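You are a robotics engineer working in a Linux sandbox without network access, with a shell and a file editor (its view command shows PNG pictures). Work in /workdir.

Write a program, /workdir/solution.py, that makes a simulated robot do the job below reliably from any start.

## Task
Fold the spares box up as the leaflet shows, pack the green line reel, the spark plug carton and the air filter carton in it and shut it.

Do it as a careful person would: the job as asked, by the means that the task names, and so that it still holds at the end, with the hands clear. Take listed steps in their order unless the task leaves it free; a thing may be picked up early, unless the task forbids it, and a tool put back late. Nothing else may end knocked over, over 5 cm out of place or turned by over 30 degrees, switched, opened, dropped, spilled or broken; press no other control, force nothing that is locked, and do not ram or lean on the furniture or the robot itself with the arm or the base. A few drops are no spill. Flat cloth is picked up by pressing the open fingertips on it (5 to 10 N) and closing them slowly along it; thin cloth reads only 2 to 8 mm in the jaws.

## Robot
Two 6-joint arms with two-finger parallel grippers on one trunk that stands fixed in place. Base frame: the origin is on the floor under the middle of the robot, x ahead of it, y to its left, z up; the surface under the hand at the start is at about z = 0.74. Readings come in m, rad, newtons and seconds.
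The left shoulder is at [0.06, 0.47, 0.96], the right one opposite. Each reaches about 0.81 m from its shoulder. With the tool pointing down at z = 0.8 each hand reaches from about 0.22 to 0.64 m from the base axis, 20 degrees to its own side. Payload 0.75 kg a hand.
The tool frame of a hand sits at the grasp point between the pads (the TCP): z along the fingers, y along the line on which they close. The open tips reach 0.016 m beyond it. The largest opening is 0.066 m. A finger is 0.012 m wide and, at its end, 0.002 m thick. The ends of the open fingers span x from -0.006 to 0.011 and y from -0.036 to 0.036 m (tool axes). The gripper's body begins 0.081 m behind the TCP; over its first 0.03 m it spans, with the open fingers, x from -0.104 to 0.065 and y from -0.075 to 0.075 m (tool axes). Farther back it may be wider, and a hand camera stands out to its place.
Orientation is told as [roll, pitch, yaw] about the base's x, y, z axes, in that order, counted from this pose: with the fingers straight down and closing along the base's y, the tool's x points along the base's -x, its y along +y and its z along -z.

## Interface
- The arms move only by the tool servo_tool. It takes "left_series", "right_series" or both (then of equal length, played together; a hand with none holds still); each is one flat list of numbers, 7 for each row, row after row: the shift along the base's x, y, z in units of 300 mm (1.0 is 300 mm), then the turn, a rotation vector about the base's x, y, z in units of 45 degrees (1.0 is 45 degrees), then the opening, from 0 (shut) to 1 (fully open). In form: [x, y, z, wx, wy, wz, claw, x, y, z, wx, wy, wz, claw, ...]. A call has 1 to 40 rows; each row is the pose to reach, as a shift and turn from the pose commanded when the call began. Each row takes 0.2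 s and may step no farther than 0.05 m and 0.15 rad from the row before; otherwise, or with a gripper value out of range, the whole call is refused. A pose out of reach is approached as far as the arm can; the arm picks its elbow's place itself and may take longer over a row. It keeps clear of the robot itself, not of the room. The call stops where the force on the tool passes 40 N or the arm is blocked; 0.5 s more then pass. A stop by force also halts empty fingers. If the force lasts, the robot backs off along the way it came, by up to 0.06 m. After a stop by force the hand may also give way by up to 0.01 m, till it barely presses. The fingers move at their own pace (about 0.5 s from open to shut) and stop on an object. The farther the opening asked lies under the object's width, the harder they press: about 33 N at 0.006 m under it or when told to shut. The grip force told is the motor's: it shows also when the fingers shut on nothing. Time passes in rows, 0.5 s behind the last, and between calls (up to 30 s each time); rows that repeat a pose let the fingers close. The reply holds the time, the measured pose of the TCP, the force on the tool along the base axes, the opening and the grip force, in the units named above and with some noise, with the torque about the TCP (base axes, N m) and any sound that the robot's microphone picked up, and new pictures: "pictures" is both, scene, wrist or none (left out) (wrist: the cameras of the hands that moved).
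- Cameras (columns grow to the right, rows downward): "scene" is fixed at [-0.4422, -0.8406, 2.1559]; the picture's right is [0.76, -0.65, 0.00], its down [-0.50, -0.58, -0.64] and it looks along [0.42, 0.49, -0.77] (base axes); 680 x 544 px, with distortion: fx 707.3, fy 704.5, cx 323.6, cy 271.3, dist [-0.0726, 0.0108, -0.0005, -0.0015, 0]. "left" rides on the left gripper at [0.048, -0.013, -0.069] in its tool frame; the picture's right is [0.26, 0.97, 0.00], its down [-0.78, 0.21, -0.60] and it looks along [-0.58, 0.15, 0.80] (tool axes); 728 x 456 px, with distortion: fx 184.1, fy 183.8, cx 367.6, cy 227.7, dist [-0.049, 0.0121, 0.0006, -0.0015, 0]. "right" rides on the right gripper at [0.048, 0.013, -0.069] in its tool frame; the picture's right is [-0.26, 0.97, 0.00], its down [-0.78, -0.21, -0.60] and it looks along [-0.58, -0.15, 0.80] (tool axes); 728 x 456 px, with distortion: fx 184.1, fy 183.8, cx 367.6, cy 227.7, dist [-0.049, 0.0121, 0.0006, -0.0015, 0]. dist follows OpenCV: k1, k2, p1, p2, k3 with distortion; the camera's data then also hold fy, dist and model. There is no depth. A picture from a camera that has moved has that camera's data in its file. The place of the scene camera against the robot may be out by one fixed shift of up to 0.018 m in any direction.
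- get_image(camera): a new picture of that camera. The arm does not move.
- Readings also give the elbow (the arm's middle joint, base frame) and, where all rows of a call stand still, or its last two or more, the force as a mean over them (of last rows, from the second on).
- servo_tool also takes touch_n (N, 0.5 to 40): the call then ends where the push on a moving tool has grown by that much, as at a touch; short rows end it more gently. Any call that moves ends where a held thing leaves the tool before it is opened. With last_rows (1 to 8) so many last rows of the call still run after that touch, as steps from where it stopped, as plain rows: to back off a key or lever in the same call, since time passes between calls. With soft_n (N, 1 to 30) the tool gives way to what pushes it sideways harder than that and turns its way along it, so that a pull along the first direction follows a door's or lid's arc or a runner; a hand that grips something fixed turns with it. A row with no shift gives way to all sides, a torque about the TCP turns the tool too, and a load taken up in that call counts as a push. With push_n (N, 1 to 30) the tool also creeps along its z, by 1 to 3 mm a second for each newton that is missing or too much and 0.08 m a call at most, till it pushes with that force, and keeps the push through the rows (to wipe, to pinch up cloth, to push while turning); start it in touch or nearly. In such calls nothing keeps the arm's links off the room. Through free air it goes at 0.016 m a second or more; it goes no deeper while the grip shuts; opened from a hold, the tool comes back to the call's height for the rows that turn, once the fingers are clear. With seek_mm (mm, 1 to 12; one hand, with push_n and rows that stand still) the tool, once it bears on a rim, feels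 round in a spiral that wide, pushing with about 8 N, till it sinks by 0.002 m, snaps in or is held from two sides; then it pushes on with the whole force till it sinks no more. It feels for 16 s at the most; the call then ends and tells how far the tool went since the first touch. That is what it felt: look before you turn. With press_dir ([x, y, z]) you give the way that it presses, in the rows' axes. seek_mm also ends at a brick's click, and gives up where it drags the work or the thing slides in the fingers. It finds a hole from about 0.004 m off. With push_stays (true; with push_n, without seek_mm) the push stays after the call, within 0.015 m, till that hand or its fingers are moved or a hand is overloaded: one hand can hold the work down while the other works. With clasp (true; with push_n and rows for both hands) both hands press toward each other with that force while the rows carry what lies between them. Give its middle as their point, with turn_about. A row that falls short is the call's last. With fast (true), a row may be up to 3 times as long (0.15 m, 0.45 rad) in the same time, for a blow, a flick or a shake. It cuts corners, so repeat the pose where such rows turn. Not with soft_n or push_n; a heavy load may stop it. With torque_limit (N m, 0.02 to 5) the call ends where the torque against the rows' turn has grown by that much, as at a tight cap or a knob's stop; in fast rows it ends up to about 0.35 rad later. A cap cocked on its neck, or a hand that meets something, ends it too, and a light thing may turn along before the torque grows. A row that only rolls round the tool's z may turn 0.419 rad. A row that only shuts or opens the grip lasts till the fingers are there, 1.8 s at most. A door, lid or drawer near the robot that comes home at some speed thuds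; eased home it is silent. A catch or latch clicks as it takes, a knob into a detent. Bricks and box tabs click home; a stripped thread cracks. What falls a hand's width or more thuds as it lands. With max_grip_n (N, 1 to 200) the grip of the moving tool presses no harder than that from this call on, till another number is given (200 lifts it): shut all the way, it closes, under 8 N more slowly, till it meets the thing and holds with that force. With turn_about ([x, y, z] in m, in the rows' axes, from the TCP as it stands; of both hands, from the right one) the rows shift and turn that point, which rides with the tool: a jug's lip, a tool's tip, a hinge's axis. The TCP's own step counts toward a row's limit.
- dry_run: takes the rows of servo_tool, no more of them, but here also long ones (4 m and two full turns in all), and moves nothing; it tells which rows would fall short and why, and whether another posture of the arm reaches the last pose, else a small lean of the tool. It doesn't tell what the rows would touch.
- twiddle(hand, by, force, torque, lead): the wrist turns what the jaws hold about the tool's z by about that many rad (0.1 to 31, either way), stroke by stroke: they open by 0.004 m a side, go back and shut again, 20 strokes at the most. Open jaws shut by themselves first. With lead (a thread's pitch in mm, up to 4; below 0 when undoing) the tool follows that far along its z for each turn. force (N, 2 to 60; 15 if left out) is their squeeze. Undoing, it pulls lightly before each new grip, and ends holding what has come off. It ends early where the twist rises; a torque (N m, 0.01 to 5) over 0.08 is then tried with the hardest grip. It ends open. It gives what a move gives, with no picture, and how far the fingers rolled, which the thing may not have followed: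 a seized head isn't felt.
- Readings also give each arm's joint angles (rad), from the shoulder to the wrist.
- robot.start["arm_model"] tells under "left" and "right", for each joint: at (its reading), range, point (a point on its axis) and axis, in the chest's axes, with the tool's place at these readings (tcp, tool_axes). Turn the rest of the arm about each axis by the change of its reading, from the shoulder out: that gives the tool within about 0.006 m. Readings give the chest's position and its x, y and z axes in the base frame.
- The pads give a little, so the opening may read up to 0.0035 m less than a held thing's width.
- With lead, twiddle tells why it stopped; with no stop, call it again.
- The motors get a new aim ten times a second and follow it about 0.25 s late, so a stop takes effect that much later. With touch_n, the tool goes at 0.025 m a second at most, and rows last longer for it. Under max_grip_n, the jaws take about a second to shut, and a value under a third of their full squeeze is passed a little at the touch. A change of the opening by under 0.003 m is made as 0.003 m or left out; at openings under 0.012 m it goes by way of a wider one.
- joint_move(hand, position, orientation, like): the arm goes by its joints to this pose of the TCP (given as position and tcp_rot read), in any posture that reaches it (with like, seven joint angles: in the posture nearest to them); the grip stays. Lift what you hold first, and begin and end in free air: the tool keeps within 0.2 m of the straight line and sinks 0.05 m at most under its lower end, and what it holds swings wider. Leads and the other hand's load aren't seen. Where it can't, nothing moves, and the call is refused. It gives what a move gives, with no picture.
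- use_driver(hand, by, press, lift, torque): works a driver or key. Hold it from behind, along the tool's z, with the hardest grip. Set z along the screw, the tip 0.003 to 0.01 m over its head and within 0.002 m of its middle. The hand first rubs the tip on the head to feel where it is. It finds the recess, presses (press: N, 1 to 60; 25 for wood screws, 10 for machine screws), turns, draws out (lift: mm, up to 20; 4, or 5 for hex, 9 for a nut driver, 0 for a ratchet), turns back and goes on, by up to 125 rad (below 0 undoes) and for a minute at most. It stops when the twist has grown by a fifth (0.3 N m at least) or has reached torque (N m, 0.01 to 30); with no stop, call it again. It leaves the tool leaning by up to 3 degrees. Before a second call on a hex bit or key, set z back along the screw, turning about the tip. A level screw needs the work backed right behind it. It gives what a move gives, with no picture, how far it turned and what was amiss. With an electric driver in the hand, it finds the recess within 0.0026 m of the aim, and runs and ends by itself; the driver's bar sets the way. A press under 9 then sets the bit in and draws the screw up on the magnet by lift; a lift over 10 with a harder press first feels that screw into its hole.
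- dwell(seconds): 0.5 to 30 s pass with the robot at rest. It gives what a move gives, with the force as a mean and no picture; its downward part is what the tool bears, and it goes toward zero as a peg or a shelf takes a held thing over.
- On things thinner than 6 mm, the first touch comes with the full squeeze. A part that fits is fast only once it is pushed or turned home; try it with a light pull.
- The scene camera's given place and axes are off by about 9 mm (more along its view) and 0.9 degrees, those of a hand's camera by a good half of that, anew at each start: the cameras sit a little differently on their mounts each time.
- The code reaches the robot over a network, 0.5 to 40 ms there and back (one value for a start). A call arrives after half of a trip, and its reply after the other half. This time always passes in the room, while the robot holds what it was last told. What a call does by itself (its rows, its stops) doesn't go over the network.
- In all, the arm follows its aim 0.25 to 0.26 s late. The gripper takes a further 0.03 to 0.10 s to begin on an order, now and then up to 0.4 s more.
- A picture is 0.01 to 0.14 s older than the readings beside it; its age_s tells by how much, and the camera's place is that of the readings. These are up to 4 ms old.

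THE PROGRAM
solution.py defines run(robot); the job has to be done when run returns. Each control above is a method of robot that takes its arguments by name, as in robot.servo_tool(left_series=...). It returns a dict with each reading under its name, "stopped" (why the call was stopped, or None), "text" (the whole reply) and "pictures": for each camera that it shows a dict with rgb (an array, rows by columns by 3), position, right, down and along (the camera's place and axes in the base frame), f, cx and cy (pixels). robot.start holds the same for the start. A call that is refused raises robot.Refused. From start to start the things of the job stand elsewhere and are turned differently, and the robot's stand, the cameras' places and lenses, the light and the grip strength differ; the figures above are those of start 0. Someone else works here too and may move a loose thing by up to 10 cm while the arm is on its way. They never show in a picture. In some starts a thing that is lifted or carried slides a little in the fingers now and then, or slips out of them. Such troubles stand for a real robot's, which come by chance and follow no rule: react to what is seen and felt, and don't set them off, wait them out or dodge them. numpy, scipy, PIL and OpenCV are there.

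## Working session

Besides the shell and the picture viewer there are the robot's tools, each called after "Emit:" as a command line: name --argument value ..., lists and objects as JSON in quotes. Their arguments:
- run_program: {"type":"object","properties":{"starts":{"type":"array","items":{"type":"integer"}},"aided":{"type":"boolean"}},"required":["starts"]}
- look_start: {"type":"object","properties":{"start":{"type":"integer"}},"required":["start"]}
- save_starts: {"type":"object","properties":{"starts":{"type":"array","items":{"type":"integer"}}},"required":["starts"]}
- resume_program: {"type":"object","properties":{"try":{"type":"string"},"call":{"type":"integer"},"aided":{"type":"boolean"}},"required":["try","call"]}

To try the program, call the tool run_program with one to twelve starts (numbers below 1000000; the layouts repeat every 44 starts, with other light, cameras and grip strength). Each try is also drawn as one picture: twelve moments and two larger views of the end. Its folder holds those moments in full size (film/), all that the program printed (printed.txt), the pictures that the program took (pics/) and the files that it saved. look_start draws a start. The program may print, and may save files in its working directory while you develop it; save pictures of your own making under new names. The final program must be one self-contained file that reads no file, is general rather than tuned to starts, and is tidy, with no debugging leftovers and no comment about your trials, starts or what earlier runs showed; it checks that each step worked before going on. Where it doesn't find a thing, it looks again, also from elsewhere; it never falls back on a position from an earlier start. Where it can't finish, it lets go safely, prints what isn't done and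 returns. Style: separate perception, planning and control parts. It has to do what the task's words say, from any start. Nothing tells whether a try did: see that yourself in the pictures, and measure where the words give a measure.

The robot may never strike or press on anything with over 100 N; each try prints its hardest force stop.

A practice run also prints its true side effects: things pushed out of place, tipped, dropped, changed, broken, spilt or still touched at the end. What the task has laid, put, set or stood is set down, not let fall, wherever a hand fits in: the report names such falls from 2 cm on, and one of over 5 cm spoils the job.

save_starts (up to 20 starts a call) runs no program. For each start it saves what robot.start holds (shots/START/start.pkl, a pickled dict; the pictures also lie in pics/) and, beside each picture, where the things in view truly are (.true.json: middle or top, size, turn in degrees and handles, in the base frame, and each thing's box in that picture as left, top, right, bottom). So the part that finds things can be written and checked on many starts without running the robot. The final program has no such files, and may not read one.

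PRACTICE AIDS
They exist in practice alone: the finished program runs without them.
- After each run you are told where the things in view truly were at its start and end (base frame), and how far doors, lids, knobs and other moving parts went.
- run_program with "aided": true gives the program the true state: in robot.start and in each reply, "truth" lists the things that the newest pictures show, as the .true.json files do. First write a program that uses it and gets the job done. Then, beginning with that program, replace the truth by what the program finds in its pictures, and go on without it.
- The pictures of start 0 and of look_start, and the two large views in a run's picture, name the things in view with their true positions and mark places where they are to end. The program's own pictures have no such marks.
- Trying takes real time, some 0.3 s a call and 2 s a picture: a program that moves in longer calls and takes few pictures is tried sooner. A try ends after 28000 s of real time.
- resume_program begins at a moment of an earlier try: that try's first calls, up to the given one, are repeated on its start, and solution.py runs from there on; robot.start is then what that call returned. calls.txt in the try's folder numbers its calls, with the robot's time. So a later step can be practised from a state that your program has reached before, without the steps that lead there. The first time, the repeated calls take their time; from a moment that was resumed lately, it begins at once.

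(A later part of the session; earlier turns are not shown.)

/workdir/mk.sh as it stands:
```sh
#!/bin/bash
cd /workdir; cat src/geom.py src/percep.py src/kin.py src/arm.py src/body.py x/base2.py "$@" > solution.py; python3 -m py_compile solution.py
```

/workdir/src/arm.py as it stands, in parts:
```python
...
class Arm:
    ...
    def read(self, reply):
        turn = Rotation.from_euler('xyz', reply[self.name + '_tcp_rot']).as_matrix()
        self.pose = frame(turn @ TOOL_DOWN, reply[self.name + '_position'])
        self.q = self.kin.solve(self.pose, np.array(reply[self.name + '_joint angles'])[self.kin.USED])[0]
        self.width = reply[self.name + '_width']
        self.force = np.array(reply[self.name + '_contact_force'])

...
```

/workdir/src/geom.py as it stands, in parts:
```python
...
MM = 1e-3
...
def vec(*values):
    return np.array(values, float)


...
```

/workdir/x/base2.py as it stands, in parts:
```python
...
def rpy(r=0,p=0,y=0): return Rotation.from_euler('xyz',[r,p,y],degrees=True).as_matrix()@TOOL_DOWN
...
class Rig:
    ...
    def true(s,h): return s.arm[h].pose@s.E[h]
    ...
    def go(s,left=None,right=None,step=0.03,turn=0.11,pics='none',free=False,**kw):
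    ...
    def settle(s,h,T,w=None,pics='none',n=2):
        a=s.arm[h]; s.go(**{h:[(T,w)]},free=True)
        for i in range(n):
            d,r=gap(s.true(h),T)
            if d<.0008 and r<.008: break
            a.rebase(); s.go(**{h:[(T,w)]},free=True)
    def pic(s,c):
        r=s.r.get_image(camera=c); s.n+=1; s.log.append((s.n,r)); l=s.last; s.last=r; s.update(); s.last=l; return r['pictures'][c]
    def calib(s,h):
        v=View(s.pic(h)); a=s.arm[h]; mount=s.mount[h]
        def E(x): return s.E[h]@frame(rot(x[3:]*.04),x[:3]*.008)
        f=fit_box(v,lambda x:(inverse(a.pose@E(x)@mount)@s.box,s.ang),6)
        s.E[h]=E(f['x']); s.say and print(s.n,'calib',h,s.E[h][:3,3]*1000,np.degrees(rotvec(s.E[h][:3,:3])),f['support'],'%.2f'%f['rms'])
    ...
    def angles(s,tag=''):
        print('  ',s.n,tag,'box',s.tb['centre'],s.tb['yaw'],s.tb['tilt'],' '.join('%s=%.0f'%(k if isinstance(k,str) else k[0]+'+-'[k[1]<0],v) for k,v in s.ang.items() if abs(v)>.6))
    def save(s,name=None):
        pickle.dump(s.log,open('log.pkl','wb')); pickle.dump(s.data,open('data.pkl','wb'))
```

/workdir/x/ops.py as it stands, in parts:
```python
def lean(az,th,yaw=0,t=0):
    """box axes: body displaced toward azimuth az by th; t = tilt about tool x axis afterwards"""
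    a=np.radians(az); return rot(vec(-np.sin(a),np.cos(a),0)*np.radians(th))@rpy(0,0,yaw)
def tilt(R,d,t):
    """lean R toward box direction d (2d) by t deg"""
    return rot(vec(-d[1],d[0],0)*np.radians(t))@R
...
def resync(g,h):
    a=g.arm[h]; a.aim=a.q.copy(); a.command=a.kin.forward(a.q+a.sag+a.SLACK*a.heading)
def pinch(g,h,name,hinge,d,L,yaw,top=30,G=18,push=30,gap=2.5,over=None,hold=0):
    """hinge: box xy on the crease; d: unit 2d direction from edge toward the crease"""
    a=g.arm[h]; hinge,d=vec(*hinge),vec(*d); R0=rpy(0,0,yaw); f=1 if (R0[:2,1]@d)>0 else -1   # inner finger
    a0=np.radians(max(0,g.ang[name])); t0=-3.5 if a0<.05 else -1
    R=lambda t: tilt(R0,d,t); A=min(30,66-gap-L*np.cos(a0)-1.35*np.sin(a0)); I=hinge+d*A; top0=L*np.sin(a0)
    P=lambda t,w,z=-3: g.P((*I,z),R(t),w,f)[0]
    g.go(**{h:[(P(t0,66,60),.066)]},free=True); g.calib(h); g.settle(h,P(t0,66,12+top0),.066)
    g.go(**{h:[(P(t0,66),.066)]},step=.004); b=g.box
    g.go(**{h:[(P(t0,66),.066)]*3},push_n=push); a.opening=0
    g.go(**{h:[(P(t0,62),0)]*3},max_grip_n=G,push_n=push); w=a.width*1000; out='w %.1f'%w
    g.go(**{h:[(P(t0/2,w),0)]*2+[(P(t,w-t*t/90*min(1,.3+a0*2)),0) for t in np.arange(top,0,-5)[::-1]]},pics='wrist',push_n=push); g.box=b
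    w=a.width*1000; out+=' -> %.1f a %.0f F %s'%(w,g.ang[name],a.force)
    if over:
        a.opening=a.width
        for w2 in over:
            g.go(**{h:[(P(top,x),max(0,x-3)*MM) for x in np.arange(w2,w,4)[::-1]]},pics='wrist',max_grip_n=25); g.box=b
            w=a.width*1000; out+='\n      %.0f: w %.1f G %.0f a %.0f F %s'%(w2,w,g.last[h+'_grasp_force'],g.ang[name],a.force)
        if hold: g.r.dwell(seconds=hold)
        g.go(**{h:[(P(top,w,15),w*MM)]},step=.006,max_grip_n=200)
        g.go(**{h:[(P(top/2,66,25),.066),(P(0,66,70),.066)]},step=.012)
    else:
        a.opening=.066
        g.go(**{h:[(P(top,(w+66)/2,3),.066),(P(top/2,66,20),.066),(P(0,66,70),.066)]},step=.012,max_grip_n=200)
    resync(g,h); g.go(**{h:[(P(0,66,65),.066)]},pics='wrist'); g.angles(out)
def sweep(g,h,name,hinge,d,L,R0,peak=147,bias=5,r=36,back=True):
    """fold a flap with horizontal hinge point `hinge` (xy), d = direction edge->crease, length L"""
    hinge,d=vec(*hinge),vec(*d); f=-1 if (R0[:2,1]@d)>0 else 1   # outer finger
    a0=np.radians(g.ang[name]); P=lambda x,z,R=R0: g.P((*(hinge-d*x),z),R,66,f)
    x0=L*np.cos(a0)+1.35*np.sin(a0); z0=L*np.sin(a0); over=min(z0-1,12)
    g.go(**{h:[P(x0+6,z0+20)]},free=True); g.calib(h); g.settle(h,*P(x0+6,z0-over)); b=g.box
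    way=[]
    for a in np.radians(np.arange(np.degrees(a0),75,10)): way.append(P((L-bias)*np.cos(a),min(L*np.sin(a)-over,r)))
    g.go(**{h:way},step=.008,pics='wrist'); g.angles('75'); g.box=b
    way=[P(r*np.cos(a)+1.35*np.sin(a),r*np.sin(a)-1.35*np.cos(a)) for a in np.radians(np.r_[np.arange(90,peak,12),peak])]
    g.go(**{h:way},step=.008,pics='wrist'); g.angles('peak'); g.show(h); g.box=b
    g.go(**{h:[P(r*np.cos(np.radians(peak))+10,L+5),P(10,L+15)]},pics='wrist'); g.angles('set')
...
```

```bash
cd /workdir
python3 - <<'E'
s=open('/workdir/x/ops.py').read()
i=s.index('def pinch'); j=s.index('def sweep')
s=s[:i]+'''def pinch(g,h,name,hinge,d,L,yaw,top=30,G=18,push=30,gap=2.5,B=0,over=None,hold=0):
    """hinge: box xy on the crease; d: unit 2d direction from edge toward the crease"""
    a=g.arm[h]; hinge,d=vec(*hinge),vec(*d); R0=rpy(0,0,yaw); f=1 if (R0[:2,1]@d)>0 else -1   # inner finger
    a0=np.radians(max(0,g.ang[name])); t0=-3.5 if a0<.25 else -1
    R=lambda t: tilt(R0,d,t); A=min(30,66-gap-L*np.cos(a0)-1.35*np.sin(a0)); I=hinge+d*A; top0=L*np.sin(a0)
    P=lambda t,w,z=-3,B=0: g.P((*(I+d*B),z),R(t),w,f)[0]
    def width(t):
        e=vec(A+L*np.cos(a0),L*np.sin(a0)); h0=e[1]   # edge sticks h0 above the tip
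        for x in np.arange(a0,3,.01):
            e=vec(A+L*np.cos(x),L*np.sin(x)); c,s=np.cos(np.radians(t)),np.sin(np.radians(t))
            if e@(-s,c)>=h0: break
        return e@(c,s)
    g.go(**{h:[(P(t0,66,60),.066)]},free=True); g.calib(h); g.settle(h,P(t0,66,12+top0),.066)
    g.go(**{h:[(P(t0,66),.066)]},step=.004); b=g.box
    g.go(**{h:[(P(t0,66),.066)]*3},push_n=push); a.opening=0
    g.go(**{h:[(P(t0,62),0)]*3},max_grip_n=G,push_n=push); w=a.width*1000; out='w %.1f'%w
    W=lambda t: w+width(t)-width(0)
    g.go(**{h:[(P(t0/2,w,B=B),0)]*4+[(P(t,W(t),B=B),0) for t in np.arange(top,0,-4)[::-1]]},pics='wrist',push_n=push); g.box=b
    w2=a.width*1000; out+=' -> %.1f (%.1f) a %.0f F %s'%(w2,W(top),g.ang[name],a.force); w=w2
    if over:
        a.opening=a.width
        for w2 in over:
            if w2>w-3: continue
            g.go(**{h:[(P(top,x),max(0,x-3)*MM) for x in np.arange(w2,w,4)[::-1]]},pics='wrist',max_grip_n=25); g.box=b
            w=a.width*1000; out+='\\n      %.0f: w %.1f G %.0f a %.0f F %s'%(w2,w,g.last[h+'_grasp_force'],g.ang[name],a.force)
        if hold: g.r.dwell(seconds=hold)
    a.opening=(w+4)*MM; resync(g,h); T=g.true(h); T[2,3]+=.012
    g.go(**{h:[(T,(w+4)*MM)]},step=.006,max_grip_n=200)
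    g.go(**{h:[(P(top/2,66,25),.066),(P(0,66,65),.066)]},step=.012,pics='wrist'); g.angles(out)
'''+s[j:]
open('/workdir/x/ops.py','w').write(s)
E
cat > x/e9.py <<'E'
def run(robot):
    g=Rig(robot,8); h='right'; a=g.arm[h]
    g.go(left=[g.P((0,280,160),lean(100,20,-80),66)])
    g.go(right=[g.P((60,-60,90),rpy(0,0,90),66)],pics='wrist'); g.calib(h)
    for s in (1,-1):
        for k in range(6):
            c=g.ang['side',s]; arg=(g,h,('side',s),(s*81.5,0),(-s,0),45.5,90)
            if c<10: pinch(*arg,top=25,G=18,push=27,B=10 if s>0 else 0)
            elif c<36: pinch(*arg,top=36,G=9,push=16,B=5 if s>0 else 0)
            else: pinch(*arg,top=36,G=9,push=16,over=(30,20,14,10,6,2)); break
    g.pic('scene'); g.save()
E
./mk.sh x/ops.py x/e9.py
```

```text
(no output)
```

Emit:
resume_program --try "021_start8" --call 19 --aided true

```text
start 8: the program crashed; ended at 54 s after 31 calls; force stops 1, the hardest at 43 N; side effects: spares box left side is still touched; picture: runs/033_start8/film.png
truly, at the start (base frame, m): spares box middle [0.425, -0.163, 0.741], turned -169.0 degrees; green line reel middle [0.348, 0.196, 0.749], turned -109.0 degrees; spares box inside top [0.425, -0.165, 0.743], turned -169.0 degrees; spark plug carton middle [0.446, 0.175, 0.749], turned -116.0 degrees; air filter carton middle [0.539, 0.202, 0.748], turned -74.0 degrees; spares box inner wall middle [0.397, -0.02, 0.741], turned to 0.0 degrees (shut 90.0, open 0.0); spares box right side middle [0.323, -0.183, 0.741], turned to 0.0 degrees (shut 90.0, open 0.0); spares box right front ear middle [0.304, -0.088, 0.741], turned to -0.0 degrees (shut 90.0, open 0.0); spares box wall top middle [0.402, -0.045, 0.741], turned to -0.0 degrees (shut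 90.0, open 0.0); spares box front wall middle [0.407, -0.071, 0.741], turned to -0.0 degrees (shut 90.0, open 0.0); spares box right back ear middle [0.341, -0.275, 0.741], turned to 0.0 degrees (shut 90.0, open 0.0); spares box left front ear middle [0.509, -0.048, 0.741], turned to -0.0 degrees (shut 90.0, open 0.0); spares box back wall middle [0.443, -0.256, 0.741], turned to -0.0 degrees (shut 90.0, open 0.0); spares box left side middle [0.527, -0.143, 0.741], turned to 0.0 degrees (shut 90.0, open 0.0); spares box right lid wing middle [0.369, -0.364, 0.741], turned to 0.0 degrees (shut 90.0, open 0.0); spares box left back ear middle [0.545, -0.235, 0.741], turned to 0.0 degrees (shut 90.0, open 0.0)
truly, at the end (base frame, m): spares box middle [0.29, -0.127, 0.741], turned -174.0 degrees; green line reel middle [0.348, 0.196, 0.749], turned -109.0 degrees; spares box inside top [0.29, -0.129, 0.743], turned -174.0 degrees; spark plug carton middle [0.446, 0.175, 0.749], turned -116.0 degrees; air filter carton middle [0.539, 0.202, 0.748], turned -74.0 degrees; spares box left side middle [0.394, -0.117, 0.741], turned to -0.0 degrees (shut 90.0, open 0.0); spares box left front ear middle [0.384, -0.021, 0.742], turned to 0.9 degrees (shut 90.0, open 0.0); spares box left back ear middle [0.403, -0.21, 0.742], turned to 1.1 degrees (shut 90.0, open 0.0); spares box front wall middle [0.28, -0.034, 0.742], turned to 0.0 degrees (shut 90.0, open 0.0); spares box back wall middle [0.3, -0.221, 0.742], turned to 0.0 degrees (shut 90.0, open 0.0); spares box wall top middle [0.278, -0.008, 0.742], turned to 0.1 degrees (shut 90.0, open 0.0); spares box inner wall middle [0.275, 0.017, 0.742], turned to -0.0 degrees (shut 90.0, open 0.0); spares box right side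 middle [0.186, -0.138, 0.742], turned to 0.0 degrees (shut 90.0, open 0.0); spares box left lid wing middle [0.403, -0.303, 0.742], turned to 0.1 degrees (shut 90.0, open 0.0); spares box right front ear middle [0.177, -0.042, 0.742], turned to 0.0 degrees (shut 90.0, open 0.0); spares box right back ear middle [0.196, -0.231, 0.742], turned to 0.0 degrees (shut 90.0, open 0.0)
truly, parts that move: spares box inner wall turns from 90 (shut) to 0 (open) degrees: 0 at the start, 0 to 0 on the way, -0 at the end; spares box right side turns from 90 (shut) to 0 (open) degrees: 0 at the start, 0 to 0 on the way, 0 at the end; spares box right front ear turns from 90 (shut) to 0 (open) degrees: -0 at the start, -0 to 0.1 on the way, 0 at the end; spares box wall top turns from 90 (shut) to 0 (open) degrees: -0 at the start, -0 to 0.1 on the way, 0.1 at the end; spares box front wall turns from 90 (shut) to 0 (open) degrees: -0 at the start, -0 to 0.1 on the way, 0 at the end; spares box right back ear turns from 90 (shut) to 0 (open) degrees: 0 at the start, 0 to 0.1 on the way, 0 at the end; spares box left front ear turns from 90 (shut) to 0 (open) degrees: -0 at the start, -0 to 1 on the way, 0.9 at the end; spares box back wall turns from 90 (shut) to 0 (open) degrees: -0 at the start, -0 to -0 on the way, 0 at the end
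   16 w 36.7 -> 0.0 (34.3) a -0 F [-3.  -7.  26.5] box [0.33, -0.122, 0.742] -176.0 0 front ear+=1 back ear+=1
   27 w 29.3 -> 0.0 (26.9) a -0 F [ 2.3 -3.7 27.5] box [0.285, -0.133, 0.742] -174.0 0 front ear+=1 back ear+=1
   STOP 30 stopped in row 2 (right hand): the force on the tool passed its limit at 43 N (the readings are from after the
Traceback (most recent call last):
  File "solution.py", line 610, in run
    if c<10: pinch(*arg,top=25,G=18,push=27,B=10 if s>0 else 0)
             ~~~~~^^^^^^^^^^^^^^^^^^^^^^^^^^^^^^^^^^^^^^^^^^^^^
  File "solution.py", line 563, in pinch
    g.go(**{h:[(P(t0,66,60),.066)]},free=True); g.calib(h); g.settle(h,P(t0,66,12+top0),.066)
                                                            ~~~~~~~~^^^^^^^^^^^^^^^^^^^^^^^^^
  File "solution.py", line 503, in settle
    a.rebase(); s.go(**{h:[(T,w)]},free=True)
                ~~~~^^^^^^^^^^^^^^^^^^^^^^^^^
  File "solution.py", line 475, in go
    s.took(s.r.servo_tool(pictures=pics if k+40>=n else 'none',**args,**kw))
           ~~~~~~~~~~~~~~^^^^^^^^^^^^^^^^^^^^^^^^^^^^^^^^^^^^^^^^^^^^^^^^^^
Refused: row 1 steps farther than a row can; nothing moved
```

```bash
cd /workdir && ls && ls src x && wc -l src/*.py x/*.py
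```

```text
__pycache__
lib.py
mk.sh
pics
rect.py
runs
shots
solution.py
src
start0
summ.py
t1.py
t10.py
t2.py
t3.py
t4.py
t5.py
t6.py
t7.py
t8.py
t9.py
tools.py
tri.py
v
x
src:
arm.py
body.py
geom.py
kin.py
percep.py

x:
base.py
base2.py
e1.py
e10.py
e2.py
e3.py
e4.py
e5.py
e6.py
e7.py
e8.py
e9.py
ops.py
   54 src/arm.py
   22 src/body.py
   90 src/geom.py
   41 src/kin.py
  200 src/percep.py
   55 x/base.py
  110 x/base2.py
   21 x/e1.py
   12 x/e10.py
   21 x/e2.py
   15 x/e3.py
   21 x/e4.py
   19 x/e5.py
   10 x/e6.py
   23 x/e7.py
   11 x/e8.py
   11 x/e9.py
   85 x/ops.py
  821 total
```

```bash
cd /workdir && cat src/geom.py src/arm.py x/base2.py x/ops.py x/e9.py mk.sh
```

```text
import numpy as np
import cv2
from scipy.spatial.transform import Rotation

MM = 1e-3
UP = np.array([0., 0., 1.])


def vec(*values):
    return np.array(values, float)


def unit(v):
    return v / np.linalg.norm(v)


def rot(rotvec):
    return cv2.Rodrigues(np.asarray(rotvec, float))[0]


def rotvec(matrix):
    return Rotation.from_matrix(matrix).as_rotvec()


def frame(rotation=np.eye(3), origin=(0, 0, 0)):
    out = np.eye(4)
    out[:3, :3], out[:3, 3] = rotation, origin
    return out


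def apply(transform, points):
    return np.asarray(points, float) @ transform[:3, :3].T + transform[:3, 3]


def inverse(transform):
    return frame(transform[:3, :3].T, -transform[:3, :3].T @ transform[:3, 3])


def turn_about(point, rotation_vector):
    rotation = rot(rotation_vector)
    return frame(rotation, point - rotation @ point)


# The blank, in mm: x across, y towards the front wall, z up from the card's mid-plane.
CARD = 2.7


def both_halves(half):
    return half + [(-x, y) for x, y in reversed(half)]


def blank_panels():
    """name -> (parent, point on the crease, direction away from the crease, outline)."""
    panels = {
        'base': (None, None, None, both_halves([(81.5, -71.6), (81.5, 71.6)])),
        'front': ('base', (0, 71.6), (0, 1), both_halves([(83, 71.6), (83, 115.5), (79, 115.5), (79, 116.5)])),
        'top': ('front', (0, 116.5), (0, 1), both_halves([(79, 116.5), (79, 123.5)])),
        'inner': ('top', (0, 123.5), (0, 1), both_halves(
            [(79, 123.5), (76.5, 165), (62, 165), (60.5, 168), (30.5, 168), (29, 165)])),
        'back': ('base', (0, -71.6), (0, -1), both_halves([(83, -116.5), (83, -71.6)])),
        'lid': ('back', (0, -116.5), (0, -1), both_halves([(79, -249.5), (79, -243), (77, -243), (77, -116.5)])),
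        'flap': ('lid', (0, -249.5), (0, -1), both_halves([(61.5, -286.3), (73, -249.5)])),
    }
    for s in (1, -1):
        def mirror(points):
            return [(s * x, y) for x, y in points][::s]
        panels['side', s] = ('base', (s * 81.5, 0), (s, 0), mirror(
            [(81.5, -68.3), (127, -68.3), (127, 68.3), (81.5, 68.3)]))
        panels['front ear', s] = (('side', s), (0, 68.3), (0, 1), mirror(
            [(85, 68.3), (126, 68.3), (126, 106), (116, 126.3), (85, 126.3)]))
        panels['back ear', s] = (('side', s), (0, -68.3), (0, -1), mirror(
            [(85, -120.3), (116, -120.3), (126, -100), (126, -68.3), (85, -68.3)]))
        panels['wing', s] = ('lid', (s * 77, 0), (s, 0), mirror(
            [(77, -243), (115, -228), (115, -162), (107.5, -147), (98.5, -135), (88, -126), (77, -122)]))
    return panels


PANELS = blank_panels()


def panel_frames(angles):
    """Each panel's flat coordinates -> box frame (m), for crease angles in degrees."""
    frames = {}
    for name, (parent, point, away, _) in PANELS.items():
        if parent is None:
            frames[name] = np.eye(4)
        else:
            axis = vec(away[1], -away[0], 0) * np.radians(angles.get(name, 0))
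            frames[name] = frames[parent] @ turn_about(vec(*point, 0) * MM, axis)
    return frames


TOOL_DOWN = np.diag([-1., 1., -1.])
FULL_OPENING = 0.066


def between(a, b, share):
    turn = rotvec(b[:3, :3] @ a[:3, :3].T)
    return frame(rot(turn * share) @ a[:3, :3], a[:3, 3] + (b[:3, 3] - a[:3, 3]) * share)


def gap(a, b):
    return np.linalg.norm(b[:3, 3] - a[:3, 3]), np.linalg.norm(rotvec(b[:3, :3] @ a[:3, :3].T))


class Arm:
    """Turns wanted poses into commands that make up for the joints' friction and sag."""

    SLACK = vec(5, 10.5, 8, 3.3, 2.6, 6.3) * 1e-3

    def __init__(self, name, start):
        self.name = name
        chest = frame(np.array(start['chest axes'], float).T, start['chest position'])
        self.kin = Kinematics(start['arm_model'][name], chest)
        self.read(start)
        self.command, self.aim = self.pose.copy(), self.q.copy()
        self.heading, self.sag = np.zeros(6), vec(0, -10, -4, 0, 0, 0) * 1e-3
        self.opening = min(self.width, FULL_OPENING)

    def read(self, reply):
        turn = Rotation.from_euler('xyz', reply[self.name + '_tcp_rot']).as_matrix()
        self.pose = frame(turn @ TOOL_DOWN, reply[self.name + '_position'])
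        self.q = self.kin.solve(self.pose, np.array(reply[self.name + '_joint angles'])[self.kin.USED])[0]
        self.width = reply[self.name + '_width']
        self.force = np.array(reply[self.name + '_contact_force'])

    def rows(self, joints, openings):
        """For each wanted posture: the pose to command, the opening, the posture and the joints' headings."""
        out, last, heading = [], self.aim, self.heading
        for q, opening in zip(joints, openings):
            heading = np.clip(heading + (q - last) / 1.5e-3, -1, 1)
            out.append((self.kin.forward(q + self.sag + self.SLACK * heading), opening, q, heading))
            last = q
        return out

    def learn_sag(self, before):
        """After a move through free air: joints that slid, or stuck short of their aim, tell their sag."""
        error = self.q - self.aim
        telling = ((self.q - before) * self.heading > 1.5e-3) | (error * self.heading < 0)
        self.sag -= 0.5 * telling * (np.abs(self.heading) > 0.9) * np.clip(error, -0.02, 0.02)

    def rebase(self):
        """The next rows start from where the joints are, with no direction of travel."""
        self.aim, self.heading = self.q.copy(), np.zeros(6)

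import pickle
np.set_printoptions(precision=1,suppress=True,linewidth=200)
def rpy(r=0,p=0,y=0): return Rotation.from_euler('xyz',[r,p,y],degrees=True).as_matrix()@TOOL_DOWN
TIP=vec(.0042,0,.016)
class Rig:
    say=False; strict=True
    def __init__(s,robot,start=None):
        s.r=robot; s.last=robot.start; s.n=0; s.log=[]; s.data=[]
        s0=robot.start if start is None else pickle.load(open('/workdir/shots/%d/start.pkl'%start,'rb'))
        s.arm={h:Arm(h,s0) for h in('left','right')}
        s.E={h:np.eye(4) for h in s.arm}; s.ang={}; s.mount={}; s.box=None
        for h,a in s.arm.items():
            v=View(s0['pictures'][h]); s.mount[h],q=fit_mount(v,inverse(a.pose)@v.pose,.066)
            if q<.8: print('mount',h,q)
        s.update()
        r=robot.start if 'left_position' in robot.start else robot.dwell(seconds=.5)
        for h,a in s.arm.items():
            a.read(r); a.command,a.aim,a.opening=a.pose.copy(),a.q.copy(),min(a.width,.066)
        for h in s.arm:
            s.took(robot.joint_move(hand=h,position=r[h+'_position'],orientation=r[h+'_tcp_rot'],like=r[h+'_joint angles']))
        s.update()
    def __getstate__(s): return {k:v for k,v in s.__dict__.items() if k not in('r','log')}
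    def update(s):
        for x in s.last.get('truth') or []:
            if x['name']=='spares box': s.box=frame(rot([0,0,np.radians(x['yaw']-180)]),[*x['centre'][:2],.7414]); s.tb=x
            if 'now' in x:
                n=x['name'][11:]; sg=1 if n.startswith('left') else -1 if n.startswith('right') else 0
                n={'front wall':'front','wall top':'top','inner wall':'inner','back wall':'back','lid flap':'flap','lid wing':'wing'}.get(n.split(' ',1)[1] if sg else n,n.split(' ',1)[1] if sg else n)
                s.ang[(n,sg) if sg else n]=x['now']
    def took(s,r):
        s.last=r; s.n+=1
        for a in s.arm.values(): a.read(r)
        if r.get('pictures'): s.log.append((s.n,r)); s.update()
        if 'sound' in r: print('   SOUND',s.n,r['sound'])
        return r
    def true(s,h): return s.arm[h].pose@s.E[h]
    def inbox(s,h): return inverse(s.box)@s.true(h)
    def P(s,p,R,w=0,finger=0):
        """pose (world) with finger tip at box point p (mm); R in box axes"""
        R=s.box[:3,:3]@R
        return frame(R,apply(s.box,vec(*p)*MM)-R@(TIP+vec(0,finger*w*MM/2,0))),w*MM
    def go(s,left=None,right=None,step=0.03,turn=0.11,pics='none',free=False,**kw):
        rows={}
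        for h,way in(('left',left),('right',right)):
            if way is None: continue
            a=s.arm[h]; T=a.kin.forward(a.aim); w=a.opening; q=a.aim; Q=[];W=[]
            for T2,w2 in way:
                T2=T if T2 is None else T2@inverse(s.E[h]); w2=w if w2 is None else w2
                d,r=gap(T,T2); n=max(1,int(np.ceil(d/step)),int(np.ceil(r/turn)))
                for i in range(1,n+1):
                    q,miss=a.kin.solve(between(T,T2,i/n),q)
                    if miss>.002 and i==n: print('   IK miss',h,round(miss,3))
                    Q.append(q); W.append(w+(w2-w)*i/n)
                T,w=T2,w2
            rows[h]=a.rows(Q,W)
        n=max(len(r) for r in rows.values())
        for r in rows.values(): r+= [r[-1]]*(n-len(r))
        S=lambda h,i: arm_spheres(s.arm[h].kin,rows[h][i][2] if h in rows else s.arm[h].q,rows[h][i][1] if h in rows else s.arm[h].width)
        c=min(clearance(S('left',i),S('right',i)) for i in range(n))
        if c<.012: print('   NEAR',s.n+1,'%.0f'%(c*1000))
        for k in range(0,n,40):
            args={}
            for h,r in rows.items():
                C=s.arm[h].command
                args[h+'_series']=[float(x) for T,w,_,_ in r[k:k+40] for x in(*((T[:3,3]-C[:3,3])/0.3),*(rotvec(T[:3,:3]@C[:3,:3].T)/(np.pi/4)),np.clip(w/FULL_OPENING,0,1))]
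            before={h:s.arm[h].q.copy() for h in rows}
            s.took(s.r.servo_tool(pictures=pics if k+40>=n else 'none',**args,**kw))
            st=s.last['stopped']
            for l in s.last['text'].split('\n'):
                if 'out of reach' in l:
                    print('   REACH',s.n,l[l.find(':')+1:][:110])
                    if s.strict: s.save(); raise SystemExit
            for h,r in rows.items():
                a=s.arm[h]; r=r[k:k+40]; C=a.command
                if st:
                    i=min(len(r),int(st.split('row ')[1].split()[0].strip(':,')))-1
                    a.opening,a.heading=r[i][1],r[i][3]; a.aim=a.q.copy()
                    if 'measured one' in st: a.command=a.pose.copy()
                    else:
                        A0=r[i-1][0] if i else C; B=r[i][0]; d=B[:3,3]-A0[:3,3]
                        a.command=between(A0,B,(a.pose[:3,3]-A0[:3,3])@d/max(d@d,1e-9))
                else:
                    a.command,a.opening,a.aim,a.heading=r[-1]
                    if free: a.learn_sag(before[h])
                    s.data.append((s.n,h,a.command.copy(),a.q.copy(),a.force.copy(),np.array(s.last[h+'_ft_torque']),a.heading.copy(),a.aim.copy()))
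            if st:
                if 'as much as was asked' not in st: print('   STOP',s.n,st[:110])
                break
        return s.last
    def settle(s,h,T,w=None,pics='none',n=2):
        a=s.arm[h]; s.go(**{h:[(T,w)]},free=True)
        for i in range(n):
            d,r=gap(s.true(h),T)
            if d<.0008 and r<.008: break
            a.rebase(); s.go(**{h:[(T,w)]},free=True)
    def pic(s,c):
        r=s.r.get_image(camera=c); s.n+=1; s.log.append((s.n,r)); l=s.last; s.last=r; s.update(); s.last=l; return r['pictures'][c]
    def calib(s,h):
        v=View(s.pic(h)); a=s.arm[h]; mount=s.mount[h]
        def E(x): return s.E[h]@frame(rot(x[3:]*.04),x[:3]*.008)
        f=fit_box(v,lambda x:(inverse(a.pose@E(x)@mount)@s.box,s.ang),6)
        s.E[h]=E(f['x']); s.say and print(s.n,'calib',h,s.E[h][:3,3]*1000,np.degrees(rotvec(s.E[h][:3,:3])),f['support'],'%.2f'%f['rms'])
    def show(s,h,tag=''):
        a=s.arm[h]; T=s.inbox(h); t=[apply(T,TIP+vec(0,f*a.width/2,0))*1000 for f in(1,-1)]
        print(s.n,tag,h[0],'tips',t[0],t[1] if a.width>.002 else '','err',s.box[:3,:3].T@(a.pose-a.kin.forward(a.aim))[:3,3]*1000,'F',s.box[:3,:3].T@a.force)
    def angles(s,tag=''):
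        print('  ',s.n,tag,'box',s.tb['centre'],s.tb['yaw'],s.tb['tilt'],' '.join('%s=%.0f'%(k if isinstance(k,str) else k[0]+'+-'[k[1]<0],v) for k,v in s.ang.items() if abs(v)>.6))
    def save(s,name=None):
        pickle.dump(s.log,open('log.pkl','wb')); pickle.dump(s.data,open('data.pkl','wb'))
def lean(az,th,yaw=0,t=0):
    """box axes: body displaced toward azimuth az by th; t = tilt about tool x axis afterwards"""
    a=np.radians(az); return rot(vec(-np.sin(a),np.cos(a),0)*np.radians(th))@rpy(0,0,yaw)
def tilt(R,d,t):
    """lean R toward box direction d (2d) by t deg"""
    return rot(vec(-d[1],d[0],0)*np.radians(t))@R
def press(g,h,p,R,w=0,N=15,cal=True,hover=35):
    g.go(**{h:[g.P((p[0],p[1],hover),R,w)]},free=True)
    if cal: g.calib(h)
    g.go(**{h:[g.P((*p,8),R,w)]},free=True); f0=g.arm[h].force[2]
    z=-1
    for i in range(5):
        g.go(**{h:[g.P((*p,z),R,w)]},step=.005); f=g.arm[h].force[2]-f0
        if f>N-2: break
        z-=np.clip((N-f)/2.2,1.5,5)
    g.show(h,'press z%.0f'%z); return z
def lift(g,h,dz=.06):
    a=g.arm[h]; a.rebase(); T=g.true(h); g.go(**{h:[(frame(T[:3,:3],T[:3,3]+UP*dz),None)]})
def drag(g,target,pl=(0,95),pr=(0,-190),Rl=None):
    Rl=lean(115,35,-65) if Rl is None else Rl; Rr=lean(0,0,0)
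    zl=press(g,'left',pl,Rl,N=8); zr=press(g,'right',pr,Rr,N=8)
    b0=g.box; L=[];R=[]; A=g.P((*pl,zl),Rl)[0][:3,:3]; B=g.P((*pr,zr),Rr)[0][:3,:3]
    for s in np.linspace(0,1,9)[1:]:
        g.box=between(b0,target,s); L.append(g.P((*pl,zl),g.box[:3,:3].T@A)); R.append(g.P((*pr,zr),g.box[:3,:3].T@B))
    g.go(left=L,right=R,pics='wrist'); aim=target
    for i in range(3):
        d,r=gap(g.box,target)
        if d<.004 and r<.02: break
        aim=target@inverse(g.box)@aim; g.box=aim
        g.go(left=[g.P((*pl,zl),aim[:3,:3].T@A)],right=[g.P((*pr,zr),aim[:3,:3].T@B)],pics='wrist',step=.008)
    lift(g,'left'); lift(g,'right'); g.pic('right'); g.angles('dragged')
def resync(g,h):
    a=g.arm[h]; a.aim=a.q.copy(); a.command=a.kin.forward(a.q+a.sag+a.SLACK*a.heading)
def pinch(g,h,name,hinge,d,L,yaw,top=30,G=18,push=30,gap=2.5,B=0,over=None,hold=0):
    """hinge: box xy on the crease; d: unit 2d direction from edge toward the crease"""
    a=g.arm[h]; hinge,d=vec(*hinge),vec(*d); R0=rpy(0,0,yaw); f=1 if (R0[:2,1]@d)>0 else -1   # inner finger
    a0=np.radians(max(0,g.ang[name])); t0=-3.5 if a0<.25 else -1
    R=lambda t: tilt(R0,d,t); A=min(30,66-gap-L*np.cos(a0)-1.35*np.sin(a0)); I=hinge+d*A; top0=L*np.sin(a0)
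    P=lambda t,w,z=-3,B=0: g.P((*(I+d*B),z),R(t),w,f)[0]
    def width(t):
        e=vec(A+L*np.cos(a0),L*np.sin(a0)); h0=e[1]   # edge sticks h0 above the tip
        for x in np.arange(a0,3,.01):
            e=vec(A+L*np.cos(x),L*np.sin(x)); c,s=np.cos(np.radians(t)),np.sin(np.radians(t))
            if e@(-s,c)>=h0: break
        return e@(c,s)
    g.go(**{h:[(P(t0,66,60),.066)]},free=True); g.calib(h); g.settle(h,P(t0,66,12+top0),.066)
    g.go(**{h:[(P(t0,66),.066)]},step=.004); b=g.box
    g.go(**{h:[(P(t0,66),.066)]*3},push_n=push); a.opening=0
    g.go(**{h:[(P(t0,62),0)]*3},max_grip_n=G,push_n=push); w=a.width*1000; out='w %.1f'%w
    W=lambda t: w+width(t)-width(0)
    g.go(**{h:[(P(t0/2,w,B=B),0)]*4+[(P(t,W(t),B=B),0) for t in np.arange(top,0,-4)[::-1]]},pics='wrist',push_n=push); g.box=b
    w2=a.width*1000; out+=' -> %.1f (%.1f) a %.0f F %s'%(w2,W(top),g.ang[name],a.force); w=w2
    if over:
        a.opening=a.width
        for w2 in over:
            if w2>w-3: continue
            g.go(**{h:[(P(top,x),max(0,x-3)*MM) for x in np.arange(w2,w,4)[::-1]]},pics='wrist',max_grip_n=25); g.box=b
            w=a.width*1000; out+='\n      %.0f: w %.1f G %.0f a %.0f F %s'%(w2,w,g.last[h+'_grasp_force'],g.ang[name],a.force)
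        if hold: g.r.dwell(seconds=hold)
    a.opening=(w+4)*MM; resync(g,h); T=g.true(h); T[2,3]+=.012
    g.go(**{h:[(T,(w+4)*MM)]},step=.006,max_grip_n=200)
    g.go(**{h:[(P(top/2,66,25),.066),(P(0,66,65),.066)]},step=.012,pics='wrist'); g.angles(out)
def sweep(g,h,name,hinge,d,L,R0,peak=147,bias=5,r=36,back=True):
    """fold a flap with horizontal hinge point `hinge` (xy), d = direction edge->crease, length L"""
    hinge,d=vec(*hinge),vec(*d); f=-1 if (R0[:2,1]@d)>0 else 1   # outer finger
    a0=np.radians(g.ang[name]); P=lambda x,z,R=R0: g.P((*(hinge-d*x),z),R,66,f)
    x0=L*np.cos(a0)+1.35*np.sin(a0); z0=L*np.sin(a0); over=min(z0-1,12)
    g.go(**{h:[P(x0+6,z0+20)]},free=True); g.calib(h); g.settle(h,*P(x0+6,z0-over)); b=g.box
    way=[]
    for a in np.radians(np.arange(np.degrees(a0),75,10)): way.append(P((L-bias)*np.cos(a),min(L*np.sin(a)-over,r)))
    g.go(**{h:way},step=.008,pics='wrist'); g.angles('75'); g.box=b
    way=[P(r*np.cos(a)+1.35*np.sin(a),r*np.sin(a)-1.35*np.cos(a)) for a in np.radians(np.r_[np.arange(90,peak,12),peak])]
    g.go(**{h:way},step=.008,pics='wrist'); g.angles('peak'); g.show(h); g.box=b
    g.go(**{h:[P(r*np.cos(np.radians(peak))+10,L+5),P(10,L+15)]},pics='wrist'); g.angles('set')
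CANON=frame(np.eye(3),(.37,-.12,.7414))

def flick(g,h,name,hinge,d,L,R0,top=45,bias=11):
    """anchored friction lift from flat"""
    hinge,d=vec(*hinge),vec(*d); f=-1 if (R0[:2,1]@d)>0 else 1
    P=lambda x,z,R=R0: g.P((*(hinge-d*x),z),R,66,f)
    g.go(**{h:[P(L+5,45)]},free=True); g.calib(h); g.settle(h,*P(L+4,8)); g.go(**{h:[P(L+4,-4)]},step=.004); g.show(h,'down')
    g.go(**{h:[P(L-bias,-3),P(L-bias,-1.3)]},step=.004,pics='wrist'); g.show(h,'in'); g.angles()
    b=g.box
    g.go(**{h:[P((L-bias)*np.cos(a),(L-bias/2)*np.sin(a)-1.3) for a in np.radians(np.arange(5,top+1,8))]},pics='wrist'); g.angles('flick'); g.show(h); g.box=b
    a=np.radians(top); g.go(**{h:[P(L+8,L*np.sin(a)+5)]},pics='wrist'); g.angles('set')
def run(robot):
    g=Rig(robot,8); h='right'; a=g.arm[h]
    g.go(left=[g.P((0,280,160),lean(100,20,-80),66)])
    g.go(right=[g.P((60,-60,90),rpy(0,0,90),66)],pics='wrist'); g.calib(h)
    for s in (1,-1):
        for k in range(6):
            c=g.ang['side',s]; arg=(g,h,('side',s),(s*81.5,0),(-s,0),45.5,90)
            if c<10: pinch(*arg,top=25,G=18,push=27,B=10 if s>0 else 0)
            elif c<36: pinch(*arg,top=36,G=9,push=16,B=5 if s>0 else 0)
            else: pinch(*arg,top=36,G=9,push=16,over=(30,20,14,10,6,2)); break
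    g.pic('scene'); g.save()
#!/bin/bash
cd /workdir; cat src/geom.py src/percep.py src/kin.py src/arm.py src/body.py x/base2.py "$@" > solution.py; python3 -m py_compile solution.py
```

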